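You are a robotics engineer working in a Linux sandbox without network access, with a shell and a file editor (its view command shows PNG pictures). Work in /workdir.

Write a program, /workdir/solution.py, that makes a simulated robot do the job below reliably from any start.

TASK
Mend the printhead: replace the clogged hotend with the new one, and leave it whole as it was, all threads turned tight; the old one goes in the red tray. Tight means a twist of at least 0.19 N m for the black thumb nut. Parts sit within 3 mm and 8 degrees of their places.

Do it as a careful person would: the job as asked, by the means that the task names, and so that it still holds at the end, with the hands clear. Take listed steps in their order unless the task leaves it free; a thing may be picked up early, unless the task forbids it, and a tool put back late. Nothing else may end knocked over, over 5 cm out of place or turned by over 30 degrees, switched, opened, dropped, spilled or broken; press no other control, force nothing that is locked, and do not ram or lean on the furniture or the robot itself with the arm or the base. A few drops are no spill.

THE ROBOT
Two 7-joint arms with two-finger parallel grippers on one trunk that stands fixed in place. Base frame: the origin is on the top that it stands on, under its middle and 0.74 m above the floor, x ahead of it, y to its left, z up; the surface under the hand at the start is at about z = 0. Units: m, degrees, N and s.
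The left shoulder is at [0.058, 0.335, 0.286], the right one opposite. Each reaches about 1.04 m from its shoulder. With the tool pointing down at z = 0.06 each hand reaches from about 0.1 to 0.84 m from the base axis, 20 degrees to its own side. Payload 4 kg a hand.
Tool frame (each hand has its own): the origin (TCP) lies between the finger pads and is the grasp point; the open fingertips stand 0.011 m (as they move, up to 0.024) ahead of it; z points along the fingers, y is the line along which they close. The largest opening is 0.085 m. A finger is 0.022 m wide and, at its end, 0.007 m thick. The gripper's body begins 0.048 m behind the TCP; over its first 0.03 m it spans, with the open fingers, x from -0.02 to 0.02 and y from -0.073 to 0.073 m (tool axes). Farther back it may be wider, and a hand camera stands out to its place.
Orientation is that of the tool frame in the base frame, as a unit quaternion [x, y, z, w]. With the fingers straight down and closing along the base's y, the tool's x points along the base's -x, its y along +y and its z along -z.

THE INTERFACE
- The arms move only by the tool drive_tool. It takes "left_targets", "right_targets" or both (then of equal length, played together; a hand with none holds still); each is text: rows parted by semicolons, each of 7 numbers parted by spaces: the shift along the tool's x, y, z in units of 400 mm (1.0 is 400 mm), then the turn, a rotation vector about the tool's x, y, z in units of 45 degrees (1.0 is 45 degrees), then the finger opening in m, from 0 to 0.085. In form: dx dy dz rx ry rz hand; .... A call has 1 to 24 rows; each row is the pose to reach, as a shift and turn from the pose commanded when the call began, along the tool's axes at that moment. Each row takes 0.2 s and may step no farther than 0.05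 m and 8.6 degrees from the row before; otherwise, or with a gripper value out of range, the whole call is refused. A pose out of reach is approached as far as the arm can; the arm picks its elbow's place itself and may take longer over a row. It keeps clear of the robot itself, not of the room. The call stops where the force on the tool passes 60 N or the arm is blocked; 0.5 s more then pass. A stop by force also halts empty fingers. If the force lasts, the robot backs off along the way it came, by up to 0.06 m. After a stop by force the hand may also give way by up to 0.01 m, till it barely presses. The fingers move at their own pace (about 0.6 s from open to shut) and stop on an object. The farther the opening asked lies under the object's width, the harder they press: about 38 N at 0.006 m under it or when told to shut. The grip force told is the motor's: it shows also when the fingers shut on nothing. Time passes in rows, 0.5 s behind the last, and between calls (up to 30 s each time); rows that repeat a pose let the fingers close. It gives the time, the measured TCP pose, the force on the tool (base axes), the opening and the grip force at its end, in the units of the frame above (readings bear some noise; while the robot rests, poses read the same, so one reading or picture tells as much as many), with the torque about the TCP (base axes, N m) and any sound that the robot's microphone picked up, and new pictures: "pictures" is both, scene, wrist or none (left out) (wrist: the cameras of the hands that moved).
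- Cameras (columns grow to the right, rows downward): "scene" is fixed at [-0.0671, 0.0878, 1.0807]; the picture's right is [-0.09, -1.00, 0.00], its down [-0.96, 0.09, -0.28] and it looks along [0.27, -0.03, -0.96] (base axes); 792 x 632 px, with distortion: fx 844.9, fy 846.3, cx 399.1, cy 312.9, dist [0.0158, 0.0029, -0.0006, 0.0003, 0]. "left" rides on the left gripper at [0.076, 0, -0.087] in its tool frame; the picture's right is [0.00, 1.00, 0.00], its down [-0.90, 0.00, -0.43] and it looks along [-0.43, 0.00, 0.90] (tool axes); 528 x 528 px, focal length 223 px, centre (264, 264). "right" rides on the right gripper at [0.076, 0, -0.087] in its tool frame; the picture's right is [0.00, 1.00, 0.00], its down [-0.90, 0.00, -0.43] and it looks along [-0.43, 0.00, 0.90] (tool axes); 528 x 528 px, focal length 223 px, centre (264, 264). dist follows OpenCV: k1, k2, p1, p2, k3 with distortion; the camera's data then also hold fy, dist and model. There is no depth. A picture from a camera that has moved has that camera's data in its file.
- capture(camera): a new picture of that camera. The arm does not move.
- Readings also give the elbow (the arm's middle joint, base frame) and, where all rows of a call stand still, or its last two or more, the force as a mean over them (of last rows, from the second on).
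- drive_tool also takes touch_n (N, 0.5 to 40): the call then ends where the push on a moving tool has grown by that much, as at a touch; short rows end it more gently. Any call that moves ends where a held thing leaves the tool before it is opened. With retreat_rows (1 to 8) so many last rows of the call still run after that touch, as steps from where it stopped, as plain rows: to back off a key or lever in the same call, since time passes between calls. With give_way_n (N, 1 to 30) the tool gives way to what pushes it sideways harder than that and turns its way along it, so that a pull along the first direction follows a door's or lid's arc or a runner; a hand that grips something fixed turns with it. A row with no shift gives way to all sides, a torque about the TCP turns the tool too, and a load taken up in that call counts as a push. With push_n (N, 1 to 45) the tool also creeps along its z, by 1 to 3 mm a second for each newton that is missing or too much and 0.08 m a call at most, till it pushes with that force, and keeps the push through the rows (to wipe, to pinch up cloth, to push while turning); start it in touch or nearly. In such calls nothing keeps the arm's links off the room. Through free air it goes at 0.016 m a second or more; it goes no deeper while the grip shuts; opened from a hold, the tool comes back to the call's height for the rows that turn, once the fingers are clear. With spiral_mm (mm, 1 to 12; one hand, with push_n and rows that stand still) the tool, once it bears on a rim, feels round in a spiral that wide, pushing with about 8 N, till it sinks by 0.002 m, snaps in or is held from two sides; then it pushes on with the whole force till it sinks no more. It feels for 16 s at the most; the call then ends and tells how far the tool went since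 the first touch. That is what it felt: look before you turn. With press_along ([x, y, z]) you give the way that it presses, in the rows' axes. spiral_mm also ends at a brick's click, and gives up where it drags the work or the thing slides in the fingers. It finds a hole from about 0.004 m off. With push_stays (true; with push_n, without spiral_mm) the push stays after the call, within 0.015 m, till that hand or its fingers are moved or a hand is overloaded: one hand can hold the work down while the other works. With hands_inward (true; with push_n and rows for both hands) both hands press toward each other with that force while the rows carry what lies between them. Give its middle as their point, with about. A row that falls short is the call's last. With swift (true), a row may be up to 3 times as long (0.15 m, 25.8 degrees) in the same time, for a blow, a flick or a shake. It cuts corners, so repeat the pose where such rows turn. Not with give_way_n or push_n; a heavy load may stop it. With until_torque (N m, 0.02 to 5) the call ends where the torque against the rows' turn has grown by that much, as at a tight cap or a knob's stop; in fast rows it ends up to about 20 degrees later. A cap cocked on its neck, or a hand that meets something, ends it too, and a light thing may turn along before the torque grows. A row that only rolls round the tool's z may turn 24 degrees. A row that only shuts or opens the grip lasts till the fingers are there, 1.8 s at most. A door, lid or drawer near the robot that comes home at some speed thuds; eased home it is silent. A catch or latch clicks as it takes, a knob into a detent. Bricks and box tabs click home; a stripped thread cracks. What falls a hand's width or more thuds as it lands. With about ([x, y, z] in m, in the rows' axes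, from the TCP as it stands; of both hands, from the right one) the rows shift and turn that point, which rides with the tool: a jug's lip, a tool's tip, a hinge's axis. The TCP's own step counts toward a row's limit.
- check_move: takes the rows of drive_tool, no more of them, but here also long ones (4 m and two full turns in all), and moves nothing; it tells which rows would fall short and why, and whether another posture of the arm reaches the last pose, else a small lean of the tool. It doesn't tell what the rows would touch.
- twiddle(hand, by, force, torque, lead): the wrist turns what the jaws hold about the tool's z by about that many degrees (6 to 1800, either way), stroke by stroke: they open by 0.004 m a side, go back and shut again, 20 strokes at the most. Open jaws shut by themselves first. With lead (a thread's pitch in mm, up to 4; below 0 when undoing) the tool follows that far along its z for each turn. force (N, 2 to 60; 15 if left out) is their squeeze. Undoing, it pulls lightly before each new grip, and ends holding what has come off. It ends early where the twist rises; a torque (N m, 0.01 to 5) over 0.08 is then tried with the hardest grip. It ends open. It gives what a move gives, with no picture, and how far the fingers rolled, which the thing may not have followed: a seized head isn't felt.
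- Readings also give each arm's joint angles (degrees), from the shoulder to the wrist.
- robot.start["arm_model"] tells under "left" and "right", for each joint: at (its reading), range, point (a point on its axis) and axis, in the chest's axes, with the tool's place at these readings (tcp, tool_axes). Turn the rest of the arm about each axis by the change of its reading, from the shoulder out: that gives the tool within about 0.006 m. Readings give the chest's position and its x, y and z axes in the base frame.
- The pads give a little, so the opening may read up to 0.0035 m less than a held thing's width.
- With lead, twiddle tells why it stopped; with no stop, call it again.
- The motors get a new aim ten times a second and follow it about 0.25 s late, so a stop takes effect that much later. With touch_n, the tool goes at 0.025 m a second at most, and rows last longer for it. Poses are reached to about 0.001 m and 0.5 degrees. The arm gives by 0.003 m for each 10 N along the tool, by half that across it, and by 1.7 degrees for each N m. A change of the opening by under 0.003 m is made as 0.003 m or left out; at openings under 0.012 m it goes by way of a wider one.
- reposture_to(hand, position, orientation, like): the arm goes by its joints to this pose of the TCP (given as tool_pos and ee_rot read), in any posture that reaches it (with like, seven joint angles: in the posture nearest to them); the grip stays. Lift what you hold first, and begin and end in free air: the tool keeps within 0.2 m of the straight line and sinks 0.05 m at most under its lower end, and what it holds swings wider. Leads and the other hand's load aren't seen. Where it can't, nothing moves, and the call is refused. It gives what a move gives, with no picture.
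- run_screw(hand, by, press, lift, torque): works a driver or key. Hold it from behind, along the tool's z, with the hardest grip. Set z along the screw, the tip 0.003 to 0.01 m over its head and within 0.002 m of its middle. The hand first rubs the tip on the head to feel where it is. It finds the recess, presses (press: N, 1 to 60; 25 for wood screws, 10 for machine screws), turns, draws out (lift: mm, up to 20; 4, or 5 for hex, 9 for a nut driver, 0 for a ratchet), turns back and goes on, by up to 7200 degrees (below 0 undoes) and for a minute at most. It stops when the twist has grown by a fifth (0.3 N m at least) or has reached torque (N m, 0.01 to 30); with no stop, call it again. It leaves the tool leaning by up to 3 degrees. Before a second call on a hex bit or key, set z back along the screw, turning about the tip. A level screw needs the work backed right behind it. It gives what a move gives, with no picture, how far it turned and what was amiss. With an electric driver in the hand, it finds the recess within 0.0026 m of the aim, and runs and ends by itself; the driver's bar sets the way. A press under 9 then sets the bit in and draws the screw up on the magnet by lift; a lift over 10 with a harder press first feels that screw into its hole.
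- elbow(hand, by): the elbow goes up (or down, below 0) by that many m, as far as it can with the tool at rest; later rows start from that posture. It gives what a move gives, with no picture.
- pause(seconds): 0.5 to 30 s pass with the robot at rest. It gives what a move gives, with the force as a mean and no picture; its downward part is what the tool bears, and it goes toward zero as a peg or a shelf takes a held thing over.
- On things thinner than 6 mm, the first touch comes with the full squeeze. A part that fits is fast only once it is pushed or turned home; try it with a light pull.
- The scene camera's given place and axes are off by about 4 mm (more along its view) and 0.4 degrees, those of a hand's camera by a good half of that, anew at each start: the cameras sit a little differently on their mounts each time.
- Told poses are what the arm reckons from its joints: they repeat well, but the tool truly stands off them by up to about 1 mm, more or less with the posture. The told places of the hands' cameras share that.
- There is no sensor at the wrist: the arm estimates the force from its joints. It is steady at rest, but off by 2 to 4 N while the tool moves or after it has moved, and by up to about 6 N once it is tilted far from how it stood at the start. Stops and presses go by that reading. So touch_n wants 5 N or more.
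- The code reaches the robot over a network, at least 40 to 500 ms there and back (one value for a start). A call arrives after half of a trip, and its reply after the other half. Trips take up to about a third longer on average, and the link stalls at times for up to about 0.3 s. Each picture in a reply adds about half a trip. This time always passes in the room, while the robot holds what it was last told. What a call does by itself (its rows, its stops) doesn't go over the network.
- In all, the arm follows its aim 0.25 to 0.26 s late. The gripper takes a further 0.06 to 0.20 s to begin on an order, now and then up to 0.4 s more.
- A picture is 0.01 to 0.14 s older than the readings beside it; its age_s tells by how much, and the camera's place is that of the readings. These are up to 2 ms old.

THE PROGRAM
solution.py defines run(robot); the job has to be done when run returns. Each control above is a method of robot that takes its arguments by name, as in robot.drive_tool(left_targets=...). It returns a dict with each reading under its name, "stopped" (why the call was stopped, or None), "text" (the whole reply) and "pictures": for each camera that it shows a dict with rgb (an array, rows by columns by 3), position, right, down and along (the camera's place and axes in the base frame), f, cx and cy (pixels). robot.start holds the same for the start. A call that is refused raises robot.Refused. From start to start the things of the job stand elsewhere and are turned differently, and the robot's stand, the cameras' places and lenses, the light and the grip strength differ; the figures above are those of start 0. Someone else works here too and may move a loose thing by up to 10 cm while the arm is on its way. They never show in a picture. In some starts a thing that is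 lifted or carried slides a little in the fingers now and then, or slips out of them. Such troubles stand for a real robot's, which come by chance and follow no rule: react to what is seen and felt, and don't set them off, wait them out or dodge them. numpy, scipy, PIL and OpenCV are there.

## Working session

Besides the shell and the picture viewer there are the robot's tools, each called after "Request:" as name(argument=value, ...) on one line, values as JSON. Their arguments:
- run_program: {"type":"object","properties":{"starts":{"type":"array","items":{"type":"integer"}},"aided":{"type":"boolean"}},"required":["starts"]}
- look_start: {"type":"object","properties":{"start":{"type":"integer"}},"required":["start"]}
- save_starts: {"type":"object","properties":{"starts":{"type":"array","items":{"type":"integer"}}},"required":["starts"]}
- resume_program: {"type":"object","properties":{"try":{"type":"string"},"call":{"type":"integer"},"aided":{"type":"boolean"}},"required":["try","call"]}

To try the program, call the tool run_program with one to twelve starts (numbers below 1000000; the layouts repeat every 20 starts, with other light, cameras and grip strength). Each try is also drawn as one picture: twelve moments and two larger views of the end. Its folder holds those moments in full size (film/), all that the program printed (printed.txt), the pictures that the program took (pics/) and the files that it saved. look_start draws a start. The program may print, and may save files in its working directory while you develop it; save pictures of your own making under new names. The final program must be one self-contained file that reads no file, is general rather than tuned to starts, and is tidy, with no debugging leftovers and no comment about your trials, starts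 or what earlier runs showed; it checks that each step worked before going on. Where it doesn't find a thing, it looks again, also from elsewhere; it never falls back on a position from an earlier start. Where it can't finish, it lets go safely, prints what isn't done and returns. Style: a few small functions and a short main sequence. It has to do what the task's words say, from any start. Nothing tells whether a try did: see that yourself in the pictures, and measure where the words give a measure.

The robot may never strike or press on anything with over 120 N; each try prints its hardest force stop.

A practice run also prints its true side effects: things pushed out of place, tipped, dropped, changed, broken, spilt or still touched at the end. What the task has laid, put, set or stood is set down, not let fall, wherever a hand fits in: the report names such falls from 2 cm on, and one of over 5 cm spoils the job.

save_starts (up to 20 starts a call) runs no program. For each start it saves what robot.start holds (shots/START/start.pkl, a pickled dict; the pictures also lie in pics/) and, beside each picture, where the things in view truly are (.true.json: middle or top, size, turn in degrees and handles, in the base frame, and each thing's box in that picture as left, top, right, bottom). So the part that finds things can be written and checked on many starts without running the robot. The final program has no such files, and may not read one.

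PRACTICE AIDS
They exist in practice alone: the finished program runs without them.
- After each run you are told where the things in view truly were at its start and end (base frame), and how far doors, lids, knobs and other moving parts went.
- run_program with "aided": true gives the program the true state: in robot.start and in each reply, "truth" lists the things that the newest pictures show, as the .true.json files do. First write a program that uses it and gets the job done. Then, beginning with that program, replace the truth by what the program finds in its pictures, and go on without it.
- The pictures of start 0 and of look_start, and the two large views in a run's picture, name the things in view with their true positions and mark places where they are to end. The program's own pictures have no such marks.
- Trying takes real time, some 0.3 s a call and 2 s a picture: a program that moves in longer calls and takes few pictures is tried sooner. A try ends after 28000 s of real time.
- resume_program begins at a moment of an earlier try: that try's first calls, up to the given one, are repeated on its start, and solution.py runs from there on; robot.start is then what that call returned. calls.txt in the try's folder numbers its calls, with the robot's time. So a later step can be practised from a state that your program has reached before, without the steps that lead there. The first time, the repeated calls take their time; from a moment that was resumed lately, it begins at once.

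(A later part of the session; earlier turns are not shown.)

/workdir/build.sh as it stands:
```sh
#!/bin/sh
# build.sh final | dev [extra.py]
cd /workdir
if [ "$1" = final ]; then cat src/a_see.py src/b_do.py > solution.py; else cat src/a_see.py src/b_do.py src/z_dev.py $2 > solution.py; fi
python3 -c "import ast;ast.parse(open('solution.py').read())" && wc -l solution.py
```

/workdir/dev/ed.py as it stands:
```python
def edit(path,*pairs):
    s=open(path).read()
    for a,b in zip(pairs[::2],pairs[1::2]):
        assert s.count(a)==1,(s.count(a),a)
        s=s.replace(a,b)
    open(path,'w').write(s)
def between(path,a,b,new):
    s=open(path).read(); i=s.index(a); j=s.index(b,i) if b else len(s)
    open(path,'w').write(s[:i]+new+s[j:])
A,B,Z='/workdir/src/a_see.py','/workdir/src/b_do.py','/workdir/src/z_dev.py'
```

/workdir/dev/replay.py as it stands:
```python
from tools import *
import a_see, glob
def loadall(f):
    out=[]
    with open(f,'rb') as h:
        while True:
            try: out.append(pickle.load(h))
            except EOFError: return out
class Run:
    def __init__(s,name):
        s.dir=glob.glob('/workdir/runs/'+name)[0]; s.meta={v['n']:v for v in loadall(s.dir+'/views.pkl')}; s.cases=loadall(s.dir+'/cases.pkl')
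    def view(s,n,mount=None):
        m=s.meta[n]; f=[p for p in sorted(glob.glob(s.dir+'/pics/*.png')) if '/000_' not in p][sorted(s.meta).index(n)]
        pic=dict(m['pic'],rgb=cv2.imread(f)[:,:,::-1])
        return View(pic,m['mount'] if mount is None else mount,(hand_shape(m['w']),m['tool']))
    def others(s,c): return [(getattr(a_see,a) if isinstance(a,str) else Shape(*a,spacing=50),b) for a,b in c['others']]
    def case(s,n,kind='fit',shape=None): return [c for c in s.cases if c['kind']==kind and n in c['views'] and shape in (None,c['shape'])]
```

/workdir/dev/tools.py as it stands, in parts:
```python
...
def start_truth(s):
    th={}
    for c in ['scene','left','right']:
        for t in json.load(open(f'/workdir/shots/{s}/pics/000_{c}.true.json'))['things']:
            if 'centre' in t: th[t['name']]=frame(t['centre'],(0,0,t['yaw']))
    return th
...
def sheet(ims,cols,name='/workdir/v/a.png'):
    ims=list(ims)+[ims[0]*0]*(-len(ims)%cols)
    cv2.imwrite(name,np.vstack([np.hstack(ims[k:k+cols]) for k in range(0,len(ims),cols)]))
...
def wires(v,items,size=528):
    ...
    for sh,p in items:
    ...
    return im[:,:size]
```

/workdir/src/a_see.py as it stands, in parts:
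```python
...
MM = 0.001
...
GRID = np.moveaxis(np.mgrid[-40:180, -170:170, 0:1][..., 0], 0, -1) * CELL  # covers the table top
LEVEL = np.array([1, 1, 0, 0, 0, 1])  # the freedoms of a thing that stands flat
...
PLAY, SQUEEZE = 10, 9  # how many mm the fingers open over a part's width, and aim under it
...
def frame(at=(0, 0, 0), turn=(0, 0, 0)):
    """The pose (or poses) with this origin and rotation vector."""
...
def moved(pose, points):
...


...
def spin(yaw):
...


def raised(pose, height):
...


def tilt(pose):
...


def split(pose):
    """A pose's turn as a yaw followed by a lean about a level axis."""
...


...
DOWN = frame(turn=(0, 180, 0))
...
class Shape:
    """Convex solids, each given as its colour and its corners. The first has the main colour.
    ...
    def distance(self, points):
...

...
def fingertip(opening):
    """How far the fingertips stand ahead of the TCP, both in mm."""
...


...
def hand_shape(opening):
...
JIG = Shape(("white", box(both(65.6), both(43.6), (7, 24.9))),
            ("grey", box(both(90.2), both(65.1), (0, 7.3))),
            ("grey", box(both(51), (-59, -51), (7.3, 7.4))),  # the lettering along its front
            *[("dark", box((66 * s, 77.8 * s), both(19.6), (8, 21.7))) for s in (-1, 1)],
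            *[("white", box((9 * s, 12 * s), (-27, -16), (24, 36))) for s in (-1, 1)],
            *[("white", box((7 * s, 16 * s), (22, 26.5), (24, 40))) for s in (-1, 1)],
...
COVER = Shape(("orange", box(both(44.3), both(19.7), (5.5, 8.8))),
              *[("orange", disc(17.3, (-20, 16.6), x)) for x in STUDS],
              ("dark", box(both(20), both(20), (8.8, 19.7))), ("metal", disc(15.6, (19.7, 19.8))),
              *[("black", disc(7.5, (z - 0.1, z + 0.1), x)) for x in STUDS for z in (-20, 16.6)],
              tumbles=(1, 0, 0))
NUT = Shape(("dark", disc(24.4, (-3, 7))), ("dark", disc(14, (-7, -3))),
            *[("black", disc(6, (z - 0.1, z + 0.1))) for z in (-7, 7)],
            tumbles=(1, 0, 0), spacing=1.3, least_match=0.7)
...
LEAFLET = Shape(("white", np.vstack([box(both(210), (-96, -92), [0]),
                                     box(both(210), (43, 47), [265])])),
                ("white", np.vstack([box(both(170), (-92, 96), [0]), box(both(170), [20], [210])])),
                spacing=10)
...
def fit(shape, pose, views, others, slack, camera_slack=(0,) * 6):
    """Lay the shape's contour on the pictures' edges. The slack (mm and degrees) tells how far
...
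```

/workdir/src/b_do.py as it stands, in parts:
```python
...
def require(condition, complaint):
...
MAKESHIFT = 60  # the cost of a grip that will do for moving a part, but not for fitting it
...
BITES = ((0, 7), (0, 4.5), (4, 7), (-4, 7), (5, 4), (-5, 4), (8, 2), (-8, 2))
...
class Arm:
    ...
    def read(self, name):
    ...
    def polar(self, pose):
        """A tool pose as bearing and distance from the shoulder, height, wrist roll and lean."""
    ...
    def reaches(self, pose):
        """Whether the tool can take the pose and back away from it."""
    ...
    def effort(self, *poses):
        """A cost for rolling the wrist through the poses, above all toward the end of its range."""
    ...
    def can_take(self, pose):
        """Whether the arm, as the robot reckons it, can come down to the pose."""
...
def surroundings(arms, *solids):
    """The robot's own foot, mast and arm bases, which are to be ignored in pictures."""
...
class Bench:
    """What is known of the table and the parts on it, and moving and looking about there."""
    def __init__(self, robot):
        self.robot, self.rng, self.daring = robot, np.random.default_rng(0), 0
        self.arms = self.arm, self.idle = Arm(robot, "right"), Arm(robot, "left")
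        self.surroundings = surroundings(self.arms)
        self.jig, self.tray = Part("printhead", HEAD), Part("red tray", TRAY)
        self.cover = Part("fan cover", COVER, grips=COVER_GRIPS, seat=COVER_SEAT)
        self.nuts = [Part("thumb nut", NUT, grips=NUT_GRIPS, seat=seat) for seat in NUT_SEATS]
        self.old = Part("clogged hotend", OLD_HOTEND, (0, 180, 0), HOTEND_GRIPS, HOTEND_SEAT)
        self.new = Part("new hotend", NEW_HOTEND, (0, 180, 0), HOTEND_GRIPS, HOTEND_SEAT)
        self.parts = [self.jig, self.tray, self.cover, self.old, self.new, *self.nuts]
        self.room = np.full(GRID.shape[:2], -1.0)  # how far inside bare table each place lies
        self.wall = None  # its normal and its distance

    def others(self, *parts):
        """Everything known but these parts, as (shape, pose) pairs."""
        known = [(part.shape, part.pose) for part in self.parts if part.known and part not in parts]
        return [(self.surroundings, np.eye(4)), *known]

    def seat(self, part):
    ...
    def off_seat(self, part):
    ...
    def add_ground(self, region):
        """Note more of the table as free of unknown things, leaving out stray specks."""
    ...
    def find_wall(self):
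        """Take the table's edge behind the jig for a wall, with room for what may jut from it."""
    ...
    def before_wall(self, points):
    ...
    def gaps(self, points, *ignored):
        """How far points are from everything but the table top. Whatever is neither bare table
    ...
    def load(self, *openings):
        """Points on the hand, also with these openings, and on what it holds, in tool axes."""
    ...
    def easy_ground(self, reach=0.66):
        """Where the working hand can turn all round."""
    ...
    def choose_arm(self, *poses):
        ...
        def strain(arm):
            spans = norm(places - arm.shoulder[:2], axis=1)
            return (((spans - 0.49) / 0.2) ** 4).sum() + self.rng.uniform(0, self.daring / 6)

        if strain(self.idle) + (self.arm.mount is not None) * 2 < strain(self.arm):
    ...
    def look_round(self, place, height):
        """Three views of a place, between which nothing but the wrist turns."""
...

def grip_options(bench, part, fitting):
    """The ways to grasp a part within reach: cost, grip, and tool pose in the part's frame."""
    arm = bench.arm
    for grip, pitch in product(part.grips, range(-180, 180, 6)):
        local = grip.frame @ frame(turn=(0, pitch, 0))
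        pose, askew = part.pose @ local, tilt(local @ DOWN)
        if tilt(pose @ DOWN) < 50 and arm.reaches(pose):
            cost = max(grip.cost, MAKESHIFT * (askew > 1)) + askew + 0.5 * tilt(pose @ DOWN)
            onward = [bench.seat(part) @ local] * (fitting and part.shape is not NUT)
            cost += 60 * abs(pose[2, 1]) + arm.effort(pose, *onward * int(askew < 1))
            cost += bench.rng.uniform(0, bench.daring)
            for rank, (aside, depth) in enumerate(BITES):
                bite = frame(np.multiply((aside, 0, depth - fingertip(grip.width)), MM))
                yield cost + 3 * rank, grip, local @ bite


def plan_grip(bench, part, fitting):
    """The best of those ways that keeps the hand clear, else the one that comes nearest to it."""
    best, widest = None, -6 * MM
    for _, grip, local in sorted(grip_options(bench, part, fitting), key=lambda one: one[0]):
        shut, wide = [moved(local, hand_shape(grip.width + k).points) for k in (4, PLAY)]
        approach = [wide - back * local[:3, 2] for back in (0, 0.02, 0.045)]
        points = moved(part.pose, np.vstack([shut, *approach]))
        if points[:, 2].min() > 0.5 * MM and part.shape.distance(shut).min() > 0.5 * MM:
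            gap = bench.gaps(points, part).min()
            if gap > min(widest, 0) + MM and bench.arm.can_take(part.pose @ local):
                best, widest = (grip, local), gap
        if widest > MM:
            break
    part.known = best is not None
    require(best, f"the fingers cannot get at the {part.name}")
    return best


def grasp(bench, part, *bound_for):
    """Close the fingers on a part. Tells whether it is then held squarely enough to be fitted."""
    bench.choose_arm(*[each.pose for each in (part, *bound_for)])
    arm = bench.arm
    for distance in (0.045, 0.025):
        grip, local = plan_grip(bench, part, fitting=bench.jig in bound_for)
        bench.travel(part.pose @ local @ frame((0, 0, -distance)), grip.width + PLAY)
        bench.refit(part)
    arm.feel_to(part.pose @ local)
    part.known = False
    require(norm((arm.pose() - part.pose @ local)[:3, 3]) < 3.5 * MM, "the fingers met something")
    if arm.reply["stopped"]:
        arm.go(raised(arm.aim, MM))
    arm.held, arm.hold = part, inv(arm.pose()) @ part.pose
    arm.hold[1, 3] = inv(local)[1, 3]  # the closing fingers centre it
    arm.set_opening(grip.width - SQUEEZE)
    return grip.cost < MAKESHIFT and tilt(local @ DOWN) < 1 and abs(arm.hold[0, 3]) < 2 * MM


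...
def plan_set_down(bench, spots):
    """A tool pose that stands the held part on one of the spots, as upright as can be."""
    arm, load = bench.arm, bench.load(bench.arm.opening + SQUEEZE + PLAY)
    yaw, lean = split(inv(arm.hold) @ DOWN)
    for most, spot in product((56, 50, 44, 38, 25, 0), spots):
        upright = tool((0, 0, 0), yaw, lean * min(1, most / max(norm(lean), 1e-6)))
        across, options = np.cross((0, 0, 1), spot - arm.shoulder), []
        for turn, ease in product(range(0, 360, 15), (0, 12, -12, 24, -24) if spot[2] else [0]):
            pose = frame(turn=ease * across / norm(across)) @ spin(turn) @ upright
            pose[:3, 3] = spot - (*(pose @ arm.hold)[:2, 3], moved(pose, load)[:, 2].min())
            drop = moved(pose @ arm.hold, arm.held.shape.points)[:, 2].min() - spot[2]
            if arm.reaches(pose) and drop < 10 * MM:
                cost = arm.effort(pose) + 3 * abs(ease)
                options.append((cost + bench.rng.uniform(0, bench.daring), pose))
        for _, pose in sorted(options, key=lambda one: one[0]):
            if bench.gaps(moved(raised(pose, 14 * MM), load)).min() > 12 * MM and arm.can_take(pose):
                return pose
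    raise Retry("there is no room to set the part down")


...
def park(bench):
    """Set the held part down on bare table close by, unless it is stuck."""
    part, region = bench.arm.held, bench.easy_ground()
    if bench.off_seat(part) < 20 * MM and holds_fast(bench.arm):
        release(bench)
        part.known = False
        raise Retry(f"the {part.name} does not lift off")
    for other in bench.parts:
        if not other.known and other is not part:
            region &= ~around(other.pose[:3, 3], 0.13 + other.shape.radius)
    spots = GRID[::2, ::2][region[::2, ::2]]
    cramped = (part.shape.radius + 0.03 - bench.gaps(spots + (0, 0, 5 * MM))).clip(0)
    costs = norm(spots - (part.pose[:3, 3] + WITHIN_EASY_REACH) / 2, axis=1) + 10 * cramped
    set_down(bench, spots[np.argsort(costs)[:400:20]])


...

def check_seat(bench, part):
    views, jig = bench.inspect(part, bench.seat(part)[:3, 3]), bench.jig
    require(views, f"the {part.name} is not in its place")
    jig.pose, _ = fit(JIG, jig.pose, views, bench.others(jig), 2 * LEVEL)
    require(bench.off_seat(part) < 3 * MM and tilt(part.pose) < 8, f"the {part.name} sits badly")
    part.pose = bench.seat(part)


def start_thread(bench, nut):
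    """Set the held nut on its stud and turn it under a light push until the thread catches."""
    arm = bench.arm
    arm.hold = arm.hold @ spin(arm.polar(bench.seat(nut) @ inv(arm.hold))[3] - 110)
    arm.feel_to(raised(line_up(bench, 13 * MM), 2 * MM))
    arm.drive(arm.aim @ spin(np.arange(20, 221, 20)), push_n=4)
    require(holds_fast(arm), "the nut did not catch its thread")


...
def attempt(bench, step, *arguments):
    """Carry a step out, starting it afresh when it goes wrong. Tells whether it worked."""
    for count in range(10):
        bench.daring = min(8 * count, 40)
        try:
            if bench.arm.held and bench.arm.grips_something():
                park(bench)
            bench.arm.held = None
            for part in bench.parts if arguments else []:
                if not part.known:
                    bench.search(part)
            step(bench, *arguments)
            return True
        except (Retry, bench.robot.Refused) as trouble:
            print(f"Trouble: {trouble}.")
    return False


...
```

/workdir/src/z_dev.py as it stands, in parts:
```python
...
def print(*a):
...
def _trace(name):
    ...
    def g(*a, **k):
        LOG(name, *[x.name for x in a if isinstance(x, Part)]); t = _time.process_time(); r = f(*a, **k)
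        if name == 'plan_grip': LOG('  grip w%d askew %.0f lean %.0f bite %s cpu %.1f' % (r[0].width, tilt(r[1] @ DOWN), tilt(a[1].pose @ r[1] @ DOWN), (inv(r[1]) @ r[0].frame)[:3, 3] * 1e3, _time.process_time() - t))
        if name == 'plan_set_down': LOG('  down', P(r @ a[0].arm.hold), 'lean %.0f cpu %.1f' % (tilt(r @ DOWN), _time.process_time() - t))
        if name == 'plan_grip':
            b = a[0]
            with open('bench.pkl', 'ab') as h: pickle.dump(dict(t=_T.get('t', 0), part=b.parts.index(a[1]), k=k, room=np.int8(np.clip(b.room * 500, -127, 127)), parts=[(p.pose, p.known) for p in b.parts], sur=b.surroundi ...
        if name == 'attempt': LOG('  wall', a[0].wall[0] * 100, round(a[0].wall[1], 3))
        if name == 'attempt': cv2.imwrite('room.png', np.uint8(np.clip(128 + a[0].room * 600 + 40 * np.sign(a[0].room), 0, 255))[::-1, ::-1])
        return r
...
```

```bash
cd /workdir/dev && cat > t4.py <<'E'
from replay import *
r=Run(sys.argv[1]); last=None
for n,m in sorted(r.meta.items()):
    for t in m['truth'] or []:
        if t['name']==sys.argv[2]:
            cur=(t['centre'],t['yaw'],t['tilt'])
            if cur!=last: print('seen before at',globals().get('pn'),'now',n,cur)
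            last=cur; pn=n
E
python3 t4.py 015_start38 'fan cover'; cd ..; dev/lj 015_start38 715 885 '#|put_on|scrap|grip w' | cut -c1-110 | sed -n 1,48p
```

```text
seen before at None now 10 ([0.233, -0.05, 0.046], -45.0, 0)
seen before at 137 now 154 ([0.191, -0.181, 0.02], -15.0, 0)
seen before at 199 now 205 ([0.188, -0.19, 0.017], -6.0, 63)
seen before at 258 now 275 ([0.281, -0.262, 0.02], 15.0, 0)
seen before at 288 now 294 ([0.233, -0.05, 0.101], -45.0, 0)
seen before at 294 now 296 ([0.233, -0.049, 0.096], -45.0, 0)
seen before at 296 now 307 ([0.233, -0.049, 0.046], -45.0, 0)
 716.7 #142 driv l 13 touch_n=15 [232.4 -49. 135. ] w39.9 g46 j [ 82 28 24 108 -15 48 -6]
 719.7 #143 driv l 12 [ 189.8 -179.7 79.8] w39.9 g46 j [ 93 45 29 88 -26 53 -40]
 721.1 #144 driv l 4 touch_n=15 [ 189.9 -180.2 62.2] w39.9 g46 j [ 92 47 28 89 -26 51 -39]
 723.7 #145 driv l 10 touch_n=7 [ 189.7 -180.4 48.5] w39.9 g46 j [ 92 48 27 90 -27 49 -39] stopped in row 10 (
 724.7 #146 driv l 1 [ 189.7 -180.3 48.4] w49.8 g0 j [ 92 48 27 90 -27 49 -39]
 726.1 #147 driv l 4 [ 189.7 -179.7 83.5] w49.8 g0 j [ 92 45 29 88 -25 53 -40]
 727.3 #148 driv l 1 touch_n=15 [ 190. -179.9 85.4] w49.8 g0 j [ 92 44 29 88 -25 53 -41]
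 728.5 #149 driv l 1 [ 190. -179.9 85.3] w85.1 g0 j [ 92 44 29 88 -25 53 -41]
 730.7 #150 driv l 8 [ 189.7 -179.5 97.9] w85.1 g0 j [100 47 43 88 -35 59 -87]
 732.3 #151 elbo l 1 by=0.3 [ 190.4 -179.7 98.5] w85.1 g0 j [ 88 42 20 87 -17 54 -101] : row 1
 733.1 #152 driv l 1 touch_n=15 [ 190.2 -179.5 98.2] w85.1 g0 j [ 88 42 20 87 -17 54 -101]
 748.6 scrap clogged hotend
 748.6 grip w22 askew 0 lean 0 bite [-0. 0. 16.7] cpu 0.2
 757.9 #160 driv l 1 touch_n=15 [ 190.2 -180.1 98.6] w85.1 g0 j [ 78 41 4 87 -4 52 118]
 759.1 #161 driv l 1 [ 190.2 -180.2 98.5] w31.5 g0 j [ 78 41 4 87 -4 52 118]
 761.4 #162 driv l 8 [230.9 -49.8 98.8] w31.5 g0 j [ 79 31 19 110 -15 41 84]
 761.4 grip w22 askew 0 lean 0 bite [-0. 0. 16.7] cpu 0.1
 763.0 #165 driv l 2 [231.9 -50. 98.6] w31.5 g0 j [ 79 31 19 110 -15 41 84]
 764.6 #166 driv l 5 touch_n=15 [231.6 -49.7 78.7] w31.5 g0 j [ 78 33 18 111 -16 38 85]
 767.9 #168 driv l 12 touch_n=7 [232.5 -49.9 53.4] w31.5 g0 j [ 76 36 16 112 -17 34 86]
 769.5 #169 driv l 1 [232.1 -50.3 53.6] w22.0 g47 j [ 77 36 16 112 -17 34 86]
 772.2 #171 driv l 8 touch_n=15 [231.8 -50.5 87.1] w22.0 g46 j [ 79 32 19 110 -16 40 85]
 777.0 #172 driv l 21 [ 426.1 -210. 71. ] w22.0 g46 j [ 67 61 29 54 -27 70 48]
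 778.8 #175 driv l 3 [ 425.7 -210.1 58.5] w22.0 g46 j [ 67 62 29 55 -28 69 48]
 780.0 #176 driv l 3 touch_n=15 [ 425.8 -209.6 44.5] w22.0 g46 j [ 67 62 28 56 -28 67 48]
 782.7 #177 driv l 10 touch_n=7 [ 425.7 -210.2 31.7] w22.0 g47 j [ 67 63 28 56 -28 66 48] stopped in row 10 (l
 783.9 #178 driv l 1 [ 425.5 -209. 31.5] w31.9 g0 j [ 67 63 28 56 -28 66 48]
 785.3 #179 driv l 4 [ 425.3 -208.7 67.1] w31.9 g0 j [ 67 61 28 55 -26 69 48]
 786.5 #180 driv l 1 touch_n=15 [ 425.1 -208.9 67.6] w31.9 g0 j [ 67 61 28 55 -26 69 48]
 787.8 #181 driv l 1 [ 425. -208.9 68.6] w85.1 g0 j [ 66 60 28 55 -26 69 48]
 790.9 #182 driv l 12 [ 424.6 -208.7 84.5] w85.1 g0 j [ 60 58 11 53 -9 69 120]
 805.2 put_on new hotend
 805.2 grip w22 askew 0 lean 0 bite [-0. 0. 16.7] cpu 0.1
 813.3 #190 driv l 1 [ 424.7 -209.9 85.2] w31.5 g0 j [ 65 59 24 53 -22 71 -104]
 818.7 #191 driv l 24 [ 265.8 -239.1 76. ] w31.5 g0 j [ 62 54 -17 67 16 61 42]
 820.5 #192 driv l 6 [ 225.3 -238.6 81.3] w31.5 g0 j [ 60 54 -29 70 26 62 79]
 821.6 #193 driv l 2 touch_n=15 [ 225.3 -238.9 72.8] w31.5 g0 j [ 60 55 -28 70 26 61 79]
 821.6 grip w22 askew 0 lean 0 bite [-0. 0. 16.7] cpu 0.1
 823.2 #196 driv l 2 touch_n=15 [ 225.5 -238.3 81. ] w31.5 g0 j [ 60 54 -29 70 26 62 79]
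 824.2 #197 driv l 2 [ 225.3 -238.4 80.8] w31.5 g0 j [ 60 54 -29 70 26 62 79]
 826.2 #198 driv l 7 touch_n=15 [ 225.2 -238.3 52.6] w31.5 g0 j [ 60 56 -28 71 27 59 78]
 829.6 #200 driv l 12 touch_n=7 [ 225.4 -238.3 28. ] w31.5 g0 j [ 61 58 -27 72 28 56 77]
 831.3 #201 driv l 1 [ 225.1 -238.2 27.9] w21.7 g46 j [ 61 58 -27 72 28 56 77]
 834.5 #202 driv l 12 touch_n=15 [ 225.7 -238.3 79.2] w21.7 g46 j [ 60 54 -29 70 26 62 79]
 838.4 #203 driv l 16 [231.6 -50.5 81.5] w21.7 g46 j [ 50 35 -22 109 20 40 51]
 839.4 #204 driv l 2 touch_n=15 [231.3 -49.9 73.8] w21.7 g47 j [ 51 36 -22 110 20 39 50]
 841.2 #206 driv l 3 [232.2 -52. 69.1] w21.7 g47 j [ 50 37 -22 109 20 38 51]
 842.5 #208 driv l 1 [232.1 -52.4 69.9] w21.7 g46 j [ 50 36 -22 110 20 38 51]
```

```bash
cd /workdir/dev && cat > t5.py <<'E'
from replay import *
r=Run('015_start38')
B=[b for b in loadall(r.dir+'/bench.pkl') if abs(b['t']-821.6)<1][0]
cov=B['parts'][2][0]
T=r.meta[199]['tool'].copy(); T[2,3]=0.028
for w in (32,22):
    pts=moved(inv(cov)@T,hand_shape(w).points); d=COVER.distance(pts); print(w,d.min()*1e3,hand_shape(w).points[d.argmin()]*1e3,pts[d.argmin()]*1e3)
print([t for t in r.meta[205]['truth'] if 'new' in t['name']], r.meta[205]['tool'][:3,3]*1e3)
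sheet([wires(r.view(199),[(COVER,cov),(hand_shape(32),r.meta[199]['tool'])],600),wires(r.view(205),[],600)],2)
E
python3 t5.py; grep -E '#(200|201|202|203) ' ../runs/015_start38/log.txt | cut -c1-120
```

```text
32 2.8733256400618328 [-11.75  29.75   3.47] [ 47.17 -14.57   4.67]
22 5.032948551009546 [-11.75  24.75   4.2 ] [ 49.33 -19.07   3.92]
[{'name': 'new hotend', 'centre': [0.232, -0.049, 0.057], 'size': [0.022, 0.064, 0.022], 'yaw': -45.0, 'tilt': 0, 'foot_top_z': [0.046, 0.068]}] [231.3 -49.9  73.8]
 829.6    #200 driv l 12 touch_n=7 [ 225.4 -238.3   28. ] F [ 0 -1  0] w31.5 g0 j [ 61  58 -27  72  28  56  77]
 831.3    #201 driv l 1 [ 225.1 -238.2   27.9] F [ 0 -1  0] w21.7 g46 j [ 61  58 -27  72  28  56  77]
 834.5    #202 driv l 12 touch_n=15 [ 225.7 -238.3   79.2] F [-1 -1 -2] w21.7 g46 j [ 60  54 -29  70  26  62  79]
 838.4    #203 driv l 16 [231.6 -50.5  81.5] F [-1  0 -1] w21.7 g46 j [ 50  35 -22 109  20  40  51]
```

View /workdir/v/a.png

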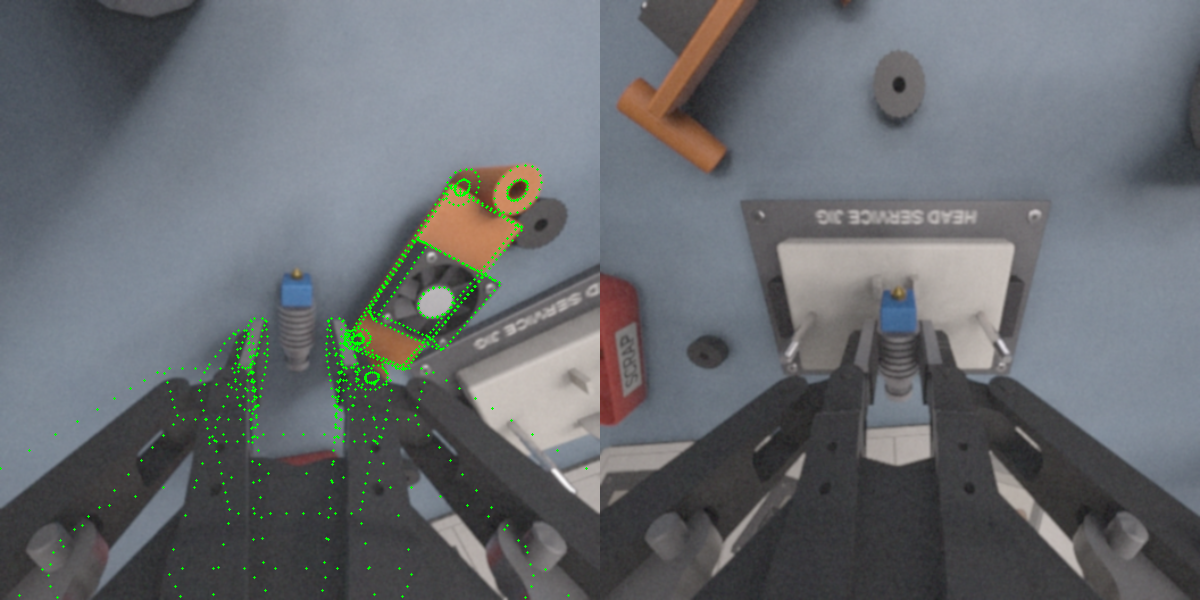

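```bash
cd /workdir/dev && cat > t3.py <<'E'
from tools import *
exec(open('/workdir/src/b_do.py').read())
class R: pass
for s in range(20):
    r=R(); r.start=pickle.load(open(f'/workdir/shots/{s}/start.pkl','rb')); T=start_truth(s); J=raised(T['fan cover'],-.046)
    b=Bench(r); n=J[:3,1]; b.wall=(n,J[:3,3]@n+.395); u=(GRID-J[:3,3])@n
    b.add_ground((u<.455)&(u>-.345)); L=T['leaflet']@spin(-90 if T['leaflet'][:3,0]@n>.5 else 0); L[2,3]=0
    b.surroundings=surroundings(b.arms,*[moved(L,c*MM)/MM for _,c in LEAFLET.solids])
    H=T.get('new hotend',J)
    for p,q in ((b.jig,J),(b.tray,raised(T['red tray'],-.014)),(b.new,H)): p.pose,p.known=q,True
    out=[]
    for b.arm,b.idle in (b.arms,b.arms[::-1]):
        g=b.gaps(GRID[b.easy_ground()]+(0,0,.005))
        out.append('%s J%.2f T%.2f H%.2f area %4d max %.2f'%(b.arm.hand[0],*[norm((p[:3,3]-b.arm.shoulder)[:2]) for p in (J,T['red tray'],H)],(g>.08).sum(),g.max()))
    print('%2d'%s,' | '.join(out))
E
python3 t3.py; cd ..; for s in 37 30 25; do grep -E '#[0-9]+ (twid|repo)' runs/015_start$s/log.txt | awk '{printf "%s%s ", substr($3,1,1),$4}' | tr ' ' '\n' | uniq | tr '\n' ' '; echo; done
```

```text
 0 r J0.56 T0.25 H0.41 area 8106 max 0.35 | l J0.21 T0.51 H0.36 area 6001 max 0.35
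 1 r J0.33 T0.39 H0.40 area 6334 max 0.30 | l J0.42 T0.58 H0.47 area  175 max 0.12
 2 r J0.56 T0.25 H0.39 area 8434 max 0.35 | l J0.21 T0.51 H0.42 area 5404 max 0.32
 3 r J0.33 T0.43 H0.37 area 4499 max 0.26 | l J0.42 T0.75 H0.62 area  195 max 0.11
 4 r J0.61 T0.28 H0.48 area  104 max 0.11 | l J0.34 T0.40 H0.22 area 5403 max 0.27
 5 r J0.61 T0.40 H0.44 area  494 max 0.15 | l J0.34 T0.28 H0.37 area 6196 max 0.26
 6 r J0.62 T0.33 H0.77 area 9370 max 0.35 | l J0.23 T0.49 H0.19 area 7039 max 0.35
 7 r J0.57 T0.29 H0.41 area 8927 max 0.35 | l J0.26 T0.53 H0.44 area 6975 max 0.35
 8 r J0.57 T0.29 H0.41 area 9301 max 0.35 | l J0.26 T0.53 H0.38 area 6340 max 0.35
 9 r J0.51 T0.32 H0.47 area  335 max 0.14 | l J0.32 T0.41 H0.42 area 6165 max 0.25
10 r J0.61 T0.41 H0.56 area  516 max 0.15 | l J0.34 T0.29 H0.20 area 5778 max 0.23
11 r J0.56 T0.25 H0.34 area 7374 max 0.35 | l J0.21 T0.51 H0.39 area 6363 max 0.35
12 r J0.56 T0.25 H0.36 area 7569 max 0.35 | l J0.21 T0.51 H0.38 area 6296 max 0.35
13 r J0.46 T0.30 H0.55 area  192 max 0.11 | l J0.32 T0.42 H0.44 area 6434 max 0.29
14 r J0.57 T0.29 H0.31 area 8601 max 0.35 | l J0.26 T0.53 H0.39 area 7104 max 0.35
rl tl rl tl rl tl rl tl rl 
rr tr rr tr rr tr rr tr rr 
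rr tr rr tr rr tr rr tr rr Traceback (most recent call last):
  File "/workdir/dev/t3.py", line 10, in <module>
    for p,q in ((b.jig,J),(b.tray,raised(T['red tray'],-.014)),(b.new,H)): p.pose,p.known=q,True
                                         ~^^^^^^^^^^^^
KeyError: 'red tray'
```

```bash
cd /workdir/dev && cat > e1.py <<'E'
from ed import *
edit(B,'''            return (((spans - 0.49) / 0.2) ** 4).sum() + self.rng.uniform(0, self.daring / 6)
''','''            hemmed_in = 1.5 * (self.before_wall(arm.shoulder) < 0.35)
            return sum(((spans - 0.49) / 0.2) ** 4) + hemmed_in + self.whim() / 6
''','''    def others(self, *parts):''','''    def whim(self):
        """A chance cost that makes a repeated attempt choose differently."""
        return self.rng.uniform(0, min(8 * self.failures, 40))

    def others(self, *parts):''','self.robot, self.rng, self.daring = ','self.robot, self.rng, self.failures = ',
'''    for count in range(10):
        bench.daring = min(8 * count, 40)
''','''    for bench.failures in range(10):
''','''                cost = arm.effort(pose) + 3 * abs(ease)
                options.append((cost + bench.rng.uniform(0, bench.daring), pose))
''','''                options.append((arm.effort(pose) + 3 * abs(ease) + bench.whim(), pose))
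''','part.shape.radius + 0.03 - bench.gaps','part.shape.radius + 0.04 - bench.gaps',
'''    return grip.cost < MAKESHIFT and tilt(local @ DOWN) < 1 and abs(arm.hold[0, 3]) < 2 * MM
''','''    return grip.cost < MAKESHIFT and tilt(local @ DOWN) < 1 and norm(local[:2, 3]) < MM
''')
between(B,'def grip_options(','def grasp(','''def grip_options(bench, part, fitting):
    """The ways to grasp a part within reach: cost, grip, and tool pose in the part's frame."""
    for grip, pitch in product(part.grips, range(-180, 180, 6)):
        local = grip.frame @ frame(turn=(0, pitch, 0))
        pose, askew = part.pose @ local, tilt(local @ DOWN)
        if tilt(pose @ DOWN) < 50 and bench.arm.reaches(pose):
            onward = [bench.seat(part) @ local] if fitting and askew < 1 else []
            cost = askew + 0.5 * tilt(pose @ DOWN) + 60 * abs(pose[2, 1])
            cost += bench.arm.effort(pose, *onward) + bench.whim()
            for rank, (aside, depth) in enumerate(BITES):
                bite = frame(np.multiply((aside, 0, depth - fingertip(grip.width)), MM))
                flaw = MAKESHIFT if askew > 1 or aside else grip.cost
                yield cost + flaw + 3 * rank, grip, local @ bite


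def plan_grip(bench, part, fitting):
    """The best of those ways, once the cost of coming close to other things is added."""
    best, least = None, np.inf
    for cost, grip, local in sorted(grip_options(bench, part, fitting), key=lambda one: one[0]):
        if cost >= least:
            break
        shut, wide = [moved(local, hand_shape(grip.width + k).points) for k in (4, PLAY)]
        approach = [wide - back * local[:3, 2] for back in (0, 0.02, 0.045)]
        points = moved(part.pose, np.vstack([shut, *approach]))
        if points[:, 2].min() > 0.5 * MM and part.shape.distance(shut).min() > 0.5 * MM:
            gap = min(bench.gaps(points, part).min() / MM, 6)
            cost += 2 * (6 - gap) ** 2
            if gap > -6 and cost < least and bench.arm.can_take(part.pose @ local):
                best, least = (grip, local), cost
    part.known = best is not None
    require(best, f"the fingers cannot get at the {part.name}")
    return best


''')
edit(B,'fitting=bench.jig in bound_for)','bench.jig in bound_for and part.shape is not NUT)')
between(B,'def check_seat(','def start_thread(','''def check_seat(bench, part):
    """Make sure by a close look that the part is within 3 mm and 8 degrees of its place."""
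    jig, views = bench.jig, bench.look_round(bench.seat(part)[:3, 3], 0.11)
    jig.pose, _ = fit(JIG, jig.pose, views, bench.others(jig), 2 * LEVEL)
    part.pose, match = fit(part.shape, bench.seat(part), views, bench.others(part), (3,) * 6)
    part.known = match > part.shape.least_match and bench.off_seat(part) < 3 * MM \\
        and tilt(part.pose) < 8
    require(part.known, f"the {part.name} is not in its place")
    part.pose = bench.seat(part)


''')
edit(Z,'daring=b.daring','daring=b.failures, wall=b.wall')
E
python3 e1.py; cat > t6.py <<'E'
from replay import *
exec(open('/workdir/src/b_do.py').read())
class R:
    def check_move(s,**k): s.n+=1; return {}
def bench_at(run,B,layout):
    r=R(); r.n=0; r.start=pickle.load(open(f'/workdir/shots/{layout}/start.pkl','rb')); b=Bench(r)
    b.room=B['room']/500; b.surroundings=Shape(*B['sur'],spacing=50); b.jig.shape=JIG
    for p,(q,k) in zip(b.parts,B['parts']): p.pose,p.known=q,k
    if B['hand']=='left': b.arm,b.idle=b.idle,b.arm
    b.arm.aim=B['aim']; b.arm.roll=lambda: b.arm.polar(B['aim'])[3]; b.find_wall(); return b
if __name__=='__main__':
  for name in sys.argv[1:]:
    r=Run(name)
    for B in loadall(r.dir+'/bench.pkl')[::2]:
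        b=bench_at(r,B,int(name.split('start')[1])%20); p=b.parts[B['part']]; t=time.time()
        g,l=plan_grip(b,p,False)
        gap=b.gaps(moved(p.pose@l,hand_shape(g.width+PLAY).points),p).min()
        print(round(B['t']),p.name,'w%d askew %.0f'%(g.width,tilt(l@DOWN)),(inv(l)@g.frame)[:3,3]*1e3,'gap %.1f cpu %.1f chk %d'%(gap*1e3,time.time()-t,b.robot.n))
E
python3 t6.py 015_start38 015_start32
```

```text
189 thumb nut w25 askew 0 [ 0.    0.   16.53] gap 6.5 cpu 0.3 chk 3
437 thumb nut w25 askew 0 [ 0.    0.   16.53] gap 6.5 cpu 0.3 chk 4
692 fan cover w40 askew 0 [ 0.   -0.   15.05] gap 6.6 cpu 0.2 chk 1
749 clogged hotend w22 askew 0 [-0.   0.  16.7] gap 3.7 cpu 0.2 chk 1
805 new hotend w22 askew 0 [-0.   0.  16.7] gap 3.5 cpu 0.2 chk 1
875 fan cover w40 askew 0 [ 0.   -0.   15.05] gap 23.8 cpu 0.1 chk 1
946 fan cover w40 askew 36 [-5.   -0.   18.05] gap 12.5 cpu 0.2 chk 1
994 fan cover w40 askew 0 [ 0.   -0.   15.05] gap 53.3 cpu 0.1 chk 1
1053 thumb nut w25 askew 0 [ 0.    0.   16.53] gap 32.4 cpu 0.1 chk 1
1300 thumb nut w25 askew 132 [ 0.    0.   19.03] gap 5.7 cpu 1.2 chk 5
1364 thumb nut w25 askew 0 [ 0.   -0.   16.53] gap 8.6 cpu 0.3 chk 1
1434 thumb nut w25 askew 0 [ 0.    0.   16.53] gap 26.6 cpu 0.1 chk 1
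196 thumb nut w25 askew 0 [ 0.    0.   16.53] gap 6.5 cpu 0.2 chk 3
445 thumb nut w25 askew 0 [ 0.    0.   16.53] gap 6.5 cpu 0.3 chk 3
700 fan cover w40 askew 0 [ 0.    0.   15.05] gap 6.6 cpu 0.1 chk 1
763 clogged hotend w22 askew 0 [-0.   0.  16.7] gap 3.7 cpu 0.2 chk 1
834 new hotend w22 askew 0 [-0.   0.  16.7] gap 39.2 cpu 0.1 chk 1
893 fan cover w40 askew 0 [ 0.    0.   15.05] gap 54.5 cpu 0.1 chk 1
962 thumb nut w25 askew 0 [ 0.    0.   16.53] gap 17.4 cpu 0.1 chk 1
1208 thumb nut w25 askew 0 [ 0.   -0.   16.53] gap 20.0 cpu 0.1 chk 1
```

```bash
cd /workdir && cat runs/01*/log.txt | grep -o -i -E '(sound|heard|crack|thud|click)[^|]{0,50}' | sort | uniq -c | sort -rn | head -5; for r in runs/015*; do grep -o ' g[0-9]* j' $r/log.txt | sort | uniq -c | sort -rn | sed -n 2p; done; ./build.sh dev
```

```text
      1 heard: thud, thud
     39  g48 j
     31  g37 j
     15  g44 j
     23  g41 j
     50  g44 j
     54  g46 j
1256 solution.py
```

Request:
run_program(starts=[21,24,29,33,35,58,50,26,31], aided=true)

```text
start 21: the program ran to its end; ended at 1389 s after 346 calls; force stops 0; side effects: none; picture: runs/016_start21/film.png
truly, at the start (base frame, m): new hotend middle [0.339, -0.045, 0.011], turned 34.0 degrees; fan cover middle [0.233, -0.05, 0.046], turned -45.0 degrees; black thumb nut middle [0.197, -0.013, 0.069], turned -45.0 degrees; black thumb nut middle [0.27, -0.086, 0.069], turned -45.0 degrees; clogged hotend middle [0.233, -0.05, 0.037], turned -45.0 degrees; head scrap top [0.404, -0.139, 0.004], turned -137.0 degrees; leaflet middle [0.478, 0.088, 0.133], turned -34.0 degrees; red tray middle [0.404, -0.139, 0.014], turned -137.0 degrees
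truly, at the end (base frame, m): new hotend middle [0.233, -0.051, 0.037], turned -45.0 degrees; fan cover middle [0.233, -0.049, 0.046], turned -45.0 degrees; black thumb nut middle [0.197, -0.013, 0.069], turned 2.0 degrees; black thumb nut middle [0.27, -0.086, 0.069], turned -76.0 degrees; clogged hotend middle [0.403, -0.139, 0.015], turned -75.0 degrees; head scrap top [0.404, -0.139, 0.004], turned -137.0 degrees
1388 The printhead is mended.

start 24: the program ran to its end; ended at 1507 s after 361 calls; force stops 0; side effects: none; picture: runs/016_start24/film.png
truly, at the start (base frame, m): new hotend middle [0.154, 0.136, 0.011], turned -154.0 degrees; fan cover middle [0.375, 0.191, 0.046], turned -135.0 degrees; black thumb nut middle [0.412, 0.228, 0.069], turned -135.0 degrees; black thumb nut middle [0.338, 0.154, 0.069], turned -135.0 degrees; clogged hotend middle [0.374, 0.192, 0.037], turned -135.0 degrees; head scrap top [0.134, -0.064, 0.004], turned -135.0 degrees; leaflet middle [0.488, 0.015, 0.133], turned -152.0 degrees; red tray middle [0.134, -0.064, 0.014], turned -135.0 degrees
truly, at the end (base frame, m): new hotend middle [0.375, 0.191, 0.037], turned -135.0 degrees; fan cover middle [0.375, 0.191, 0.046], turned -135.0 degrees; black thumb nut middle [0.412, 0.228, 0.069], turned -87.0 degrees; black thumb nut middle [0.338, 0.154, 0.069], turned -140.0 degrees; clogged hotend middle [0.133, -0.065, 0.015], turned 180.0 degrees; head scrap top [0.134, -0.064, 0.004], turned -135.0 degrees; red tray middle [0.134, -0.064, 0.014], turned -135.0 degrees
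1507 The printhead is mended.

start 29: the program ran to its end; ended at 1496 s after 347 calls; force stops 0; side effects: none; picture: runs/016_start29/film.png
truly, at the start (base frame, m): new hotend middle [0.36, 0.035, 0.011], turned -8.0 degrees; fan cover middle [0.304, 0.12, 0.046], turned -135.0 degrees; black thumb nut middle [0.341, 0.157, 0.069], turned -135.0 degrees; black thumb nut middle [0.267, 0.083, 0.069], turned -135.0 degrees; clogged hotend middle [0.303, 0.121, 0.037], turned -135.0 degrees; head scrap top [0.209, -0.05, 0.004], turned 43.0 degrees; leaflet middle [0.59, 0.038, 0.133], turned -141.0 degrees; red tray middle [0.209, -0.05, 0.014], turned 43.0 degrees
truly, at the end (base frame, m): new hotend middle [0.304, 0.12, 0.037], turned -135.0 degrees; fan cover middle [0.304, 0.12, 0.046], turned -135.0 degrees; black thumb nut middle [0.341, 0.157, 0.069], turned -114.0 degrees; black thumb nut middle [0.267, 0.083, 0.069], turned -72.0 degrees; clogged hotend middle [0.209, -0.05, 0.015], turned 165.0 degrees; head scrap top [0.209, -0.05, 0.004], turned 43.0 degrees; red tray middle [0.209, -0.05, 0.014], turned 43.0 degrees
1495 The printhead is mended.

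start 33: the program ran to its end; ended at 1420 s after 355 calls; force stops 0; side effects: none; picture: runs/016_start33/film.png
truly, at the start (base frame, m): new hotend middle [0.424, 0.084, 0.011], turned -51.0 degrees; fan cover middle [0.269, 0.085, 0.046], turned -135.0 degrees; black thumb nut middle [0.305, 0.122, 0.069], turned -135.0 degrees; black thumb nut middle [0.232, 0.048, 0.069], turned -135.0 degrees; clogged hotend middle [0.268, 0.086, 0.037], turned -135.0 degrees; head scrap top [0.2, -0.069, 0.004], turned 51.0 degrees; leaflet middle [0.521, -0.037, 0.133], turned -138.0 degrees; red tray middle [0.2, -0.069, 0.014], turned 51.0 degrees
truly, at the end (base frame, m): new hotend middle [0.268, 0.086, 0.037], turned -135.0 degrees; fan cover middle [0.269, 0.085, 0.046], turned -135.0 degrees; black thumb nut middle [0.305, 0.122, 0.069], turned 88.0 degrees; black thumb nut middle [0.232, 0.048, 0.069], turned -180.0 degrees; clogged hotend middle [0.2, -0.067, 0.015], turned -165.0 degrees; head scrap top [0.2, -0.069, 0.004], turned 51.0 degrees
1420 The printhead is mended.

start 35: the program ran to its end; ended at 1514 s after 377 calls; force stops 0; side effects: none; picture: runs/016_start35/film.png
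truly, at the start (base frame, m): new hotend middle [0.178, -0.035, 0.011], turned -133.0 degrees; fan cover middle [0.304, 0.12, 0.046], turned -135.0 degrees; black thumb nut middle [0.341, 0.157, 0.069], turned -135.0 degrees; black thumb nut middle [0.267, 0.083, 0.069], turned -135.0 degrees; clogged hotend middle [0.303, 0.121, 0.037], turned -135.0 degrees; head scrap top [0.064, -0.134, 0.004], turned -135.0 degrees; leaflet middle [0.494, -0.005, 0.133], turned -129.0 degrees
truly, at the end (base frame, m): new hotend middle [0.303, 0.121, 0.037], turned -134.0 degrees; fan cover middle [0.304, 0.12, 0.046], turned -134.0 degrees; black thumb nut middle [0.341, 0.157, 0.069], turned -24.0 degrees; black thumb nut middle [0.267, 0.083, 0.069], turned 126.0 degrees; clogged hotend middle [0.064, -0.134, 0.015], turned -180.0 degrees; head scrap top [0.064, -0.134, 0.004], turned -135.0 degrees; calculator middle [0.163, -0.502, 0.01], turned -131.0 degrees
910 Trouble: the fan cover is not where it should be.
1514 The printhead is mended.

start 58: the program ran to its end; ended at 1511 s after 367 calls; force stops 0; side effects: none; picture: runs/016_start58/film.png
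truly, at the start (base frame, m): new hotend middle [0.227, -0.239, 0.011], turned -80.0 degrees; fan cover middle [0.233, -0.049, 0.046], turned -45.0 degrees; black thumb nut middle [0.197, -0.013, 0.069], turned -45.0 degrees; black thumb nut middle [0.27, -0.086, 0.069], turned -45.0 degrees; clogged hotend middle [0.233, -0.05, 0.037], turned -45.0 degrees; head scrap top [0.427, -0.211, 0.004], turned -155.0 degrees; leaflet middle [0.44, 0.071, 0.133], turned -40.0 degrees; red tray middle [0.427, -0.211, 0.014], turned -155.0 degrees
truly, at the end (base frame, m): new hotend middle [0.232, -0.051, 0.037], turned -45.0 degrees; fan cover middle [0.233, -0.05, 0.046], turned -45.0 degrees; black thumb nut middle [0.197, -0.013, 0.069], turned -66.0 degrees; black thumb nut middle [0.27, -0.086, 0.069], turned -117.0 degrees; clogged hotend middle [0.427, -0.209, 0.015], turned 15.0 degrees; head scrap top [0.427, -0.211, 0.004], turned -155.0 degrees; leaflet middle [0.44, 0.071, 0.133], turned -40.0 degrees
1511 The printhead is mended.

start 50: the program ran to its end; ended at 1532 s after 394 calls; force stops 0; side effects: none; picture: runs/016_start50/film.png
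truly, at the start (base frame, m): new hotend middle [0.219, 0.205, 0.011], turned -81.0 degrees; fan cover middle [0.375, 0.191, 0.046], turned -135.0 degrees; black thumb nut middle [0.411, 0.228, 0.069], turned -135.0 degrees; black thumb nut middle [0.338, 0.154, 0.069], turned -135.0 degrees; clogged hotend middle [0.374, 0.192, 0.037], turned -135.0 degrees; head scrap top [0.171, 0.067, 0.004], turned -51.0 degrees; leaflet middle [0.542, 0.054, 0.133], turned -142.0 degrees; red tray middle [0.171, 0.067, 0.014], turned -51.0 degrees
truly, at the end (base frame, m): new hotend middle [0.374, 0.192, 0.037], turned -135.0 degrees; fan cover middle [0.375, 0.191, 0.046], turned -135.0 degrees; black thumb nut middle [0.411, 0.228, 0.069], turned 19.0 degrees; black thumb nut middle [0.338, 0.154, 0.069], turned -82.0 degrees; clogged hotend middle [0.17, 0.067, 0.015], turned 165.0 degrees; head scrap top [0.171, 0.067, 0.004], turned -51.0 degrees; calculator middle [0.234, -0.431, 0.01], turned -131.0 degrees; red tray middle [0.171, 0.067, 0.014], turned -51.0 degrees
945 Trouble: the arm was held up on its way.
1532 The printhead is mended.

start 26: the program ran to its end; ended at 1486 s after 364 calls; force stops 0; side effects: none; picture: runs/016_start26/film.png
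truly, at the start (base frame, m): new hotend middle [0.228, 0.422, 0.011], turned 108.0 degrees; fan cover middle [0.28, 0.25, 0.046], turned -90.0 degrees; black thumb nut middle [0.28, 0.302, 0.069], turned -90.0 degrees; black thumb nut middle [0.28, 0.198, 0.069], turned -90.0 degrees; clogged hotend middle [0.279, 0.25, 0.037], turned -90.0 degrees; head scrap top [0.29, -0.1, 0.004], turned -90.0 degrees; leaflet middle [0.52, 0.186, 0.133], turned -92.0 degrees; red tray middle [0.29, -0.1, 0.014], turned -90.0 degrees; magnifying glass middle [0.63, 0.77, 0.009], turned -75.0 degrees
truly, at the end (base frame, m): new hotend middle [0.279, 0.25, 0.037], turned -90.0 degrees; fan cover middle [0.28, 0.25, 0.046], turned -90.0 degrees; black thumb nut middle [0.28, 0.302, 0.069], turned 167.0 degrees; black thumb nut middle [0.28, 0.198, 0.069], turned -126.0 degrees; clogged hotend middle [0.287, -0.102, 0.015], turned 136.0 degrees; head scrap top [0.29, -0.1, 0.004], turned -90.0 degrees; red tray middle [0.29, -0.1, 0.014], turned -90.0 degrees
1486 The printhead is mended.

start 31: the program ran to its end; ended at 1584 s after 371 calls; force stops 0; side effects: none; picture: runs/016_start31/film.png
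truly, at the start (base frame, m): new hotend middle [0.212, -0.028, 0.011], turned -47.0 degrees; fan cover middle [0.23, 0.2, 0.046], turned -90.0 degrees; black thumb nut middle [0.23, 0.252, 0.069], turned -90.0 degrees; black thumb nut middle [0.23, 0.148, 0.069], turned -90.0 degrees; clogged hotend middle [0.229, 0.2, 0.037], turned -90.0 degrees; head scrap top [0.24, -0.15, 0.004], turned -90.0 degrees; leaflet middle [0.489, 0.108, 0.133], turned -75.0 degrees; red tray middle [0.24, -0.15, 0.014], turned -90.0 degrees; magnifying glass middle [0.58, 0.72, 0.009], turned -75.0 degrees
truly, at the end (base frame, m): new hotend middle [0.229, 0.2, 0.037], turned -90.0 degrees; fan cover middle [0.23, 0.2, 0.046], turned -90.0 degrees; black thumb nut middle [0.23, 0.252, 0.069], turned -1.0 degrees; black thumb nut middle [0.23, 0.148, 0.069], turned -108.0 degrees; clogged hotend middle [0.243, -0.15, 0.015], turned 135.0 degrees; head scrap top [0.24, -0.15, 0.004], turned -90.0 degrees; red tray middle [0.24, -0.15, 0.014], turned -90.0 degrees
733 Trouble: the fan cover left the fingers.
1584 The printhead is mended.
```

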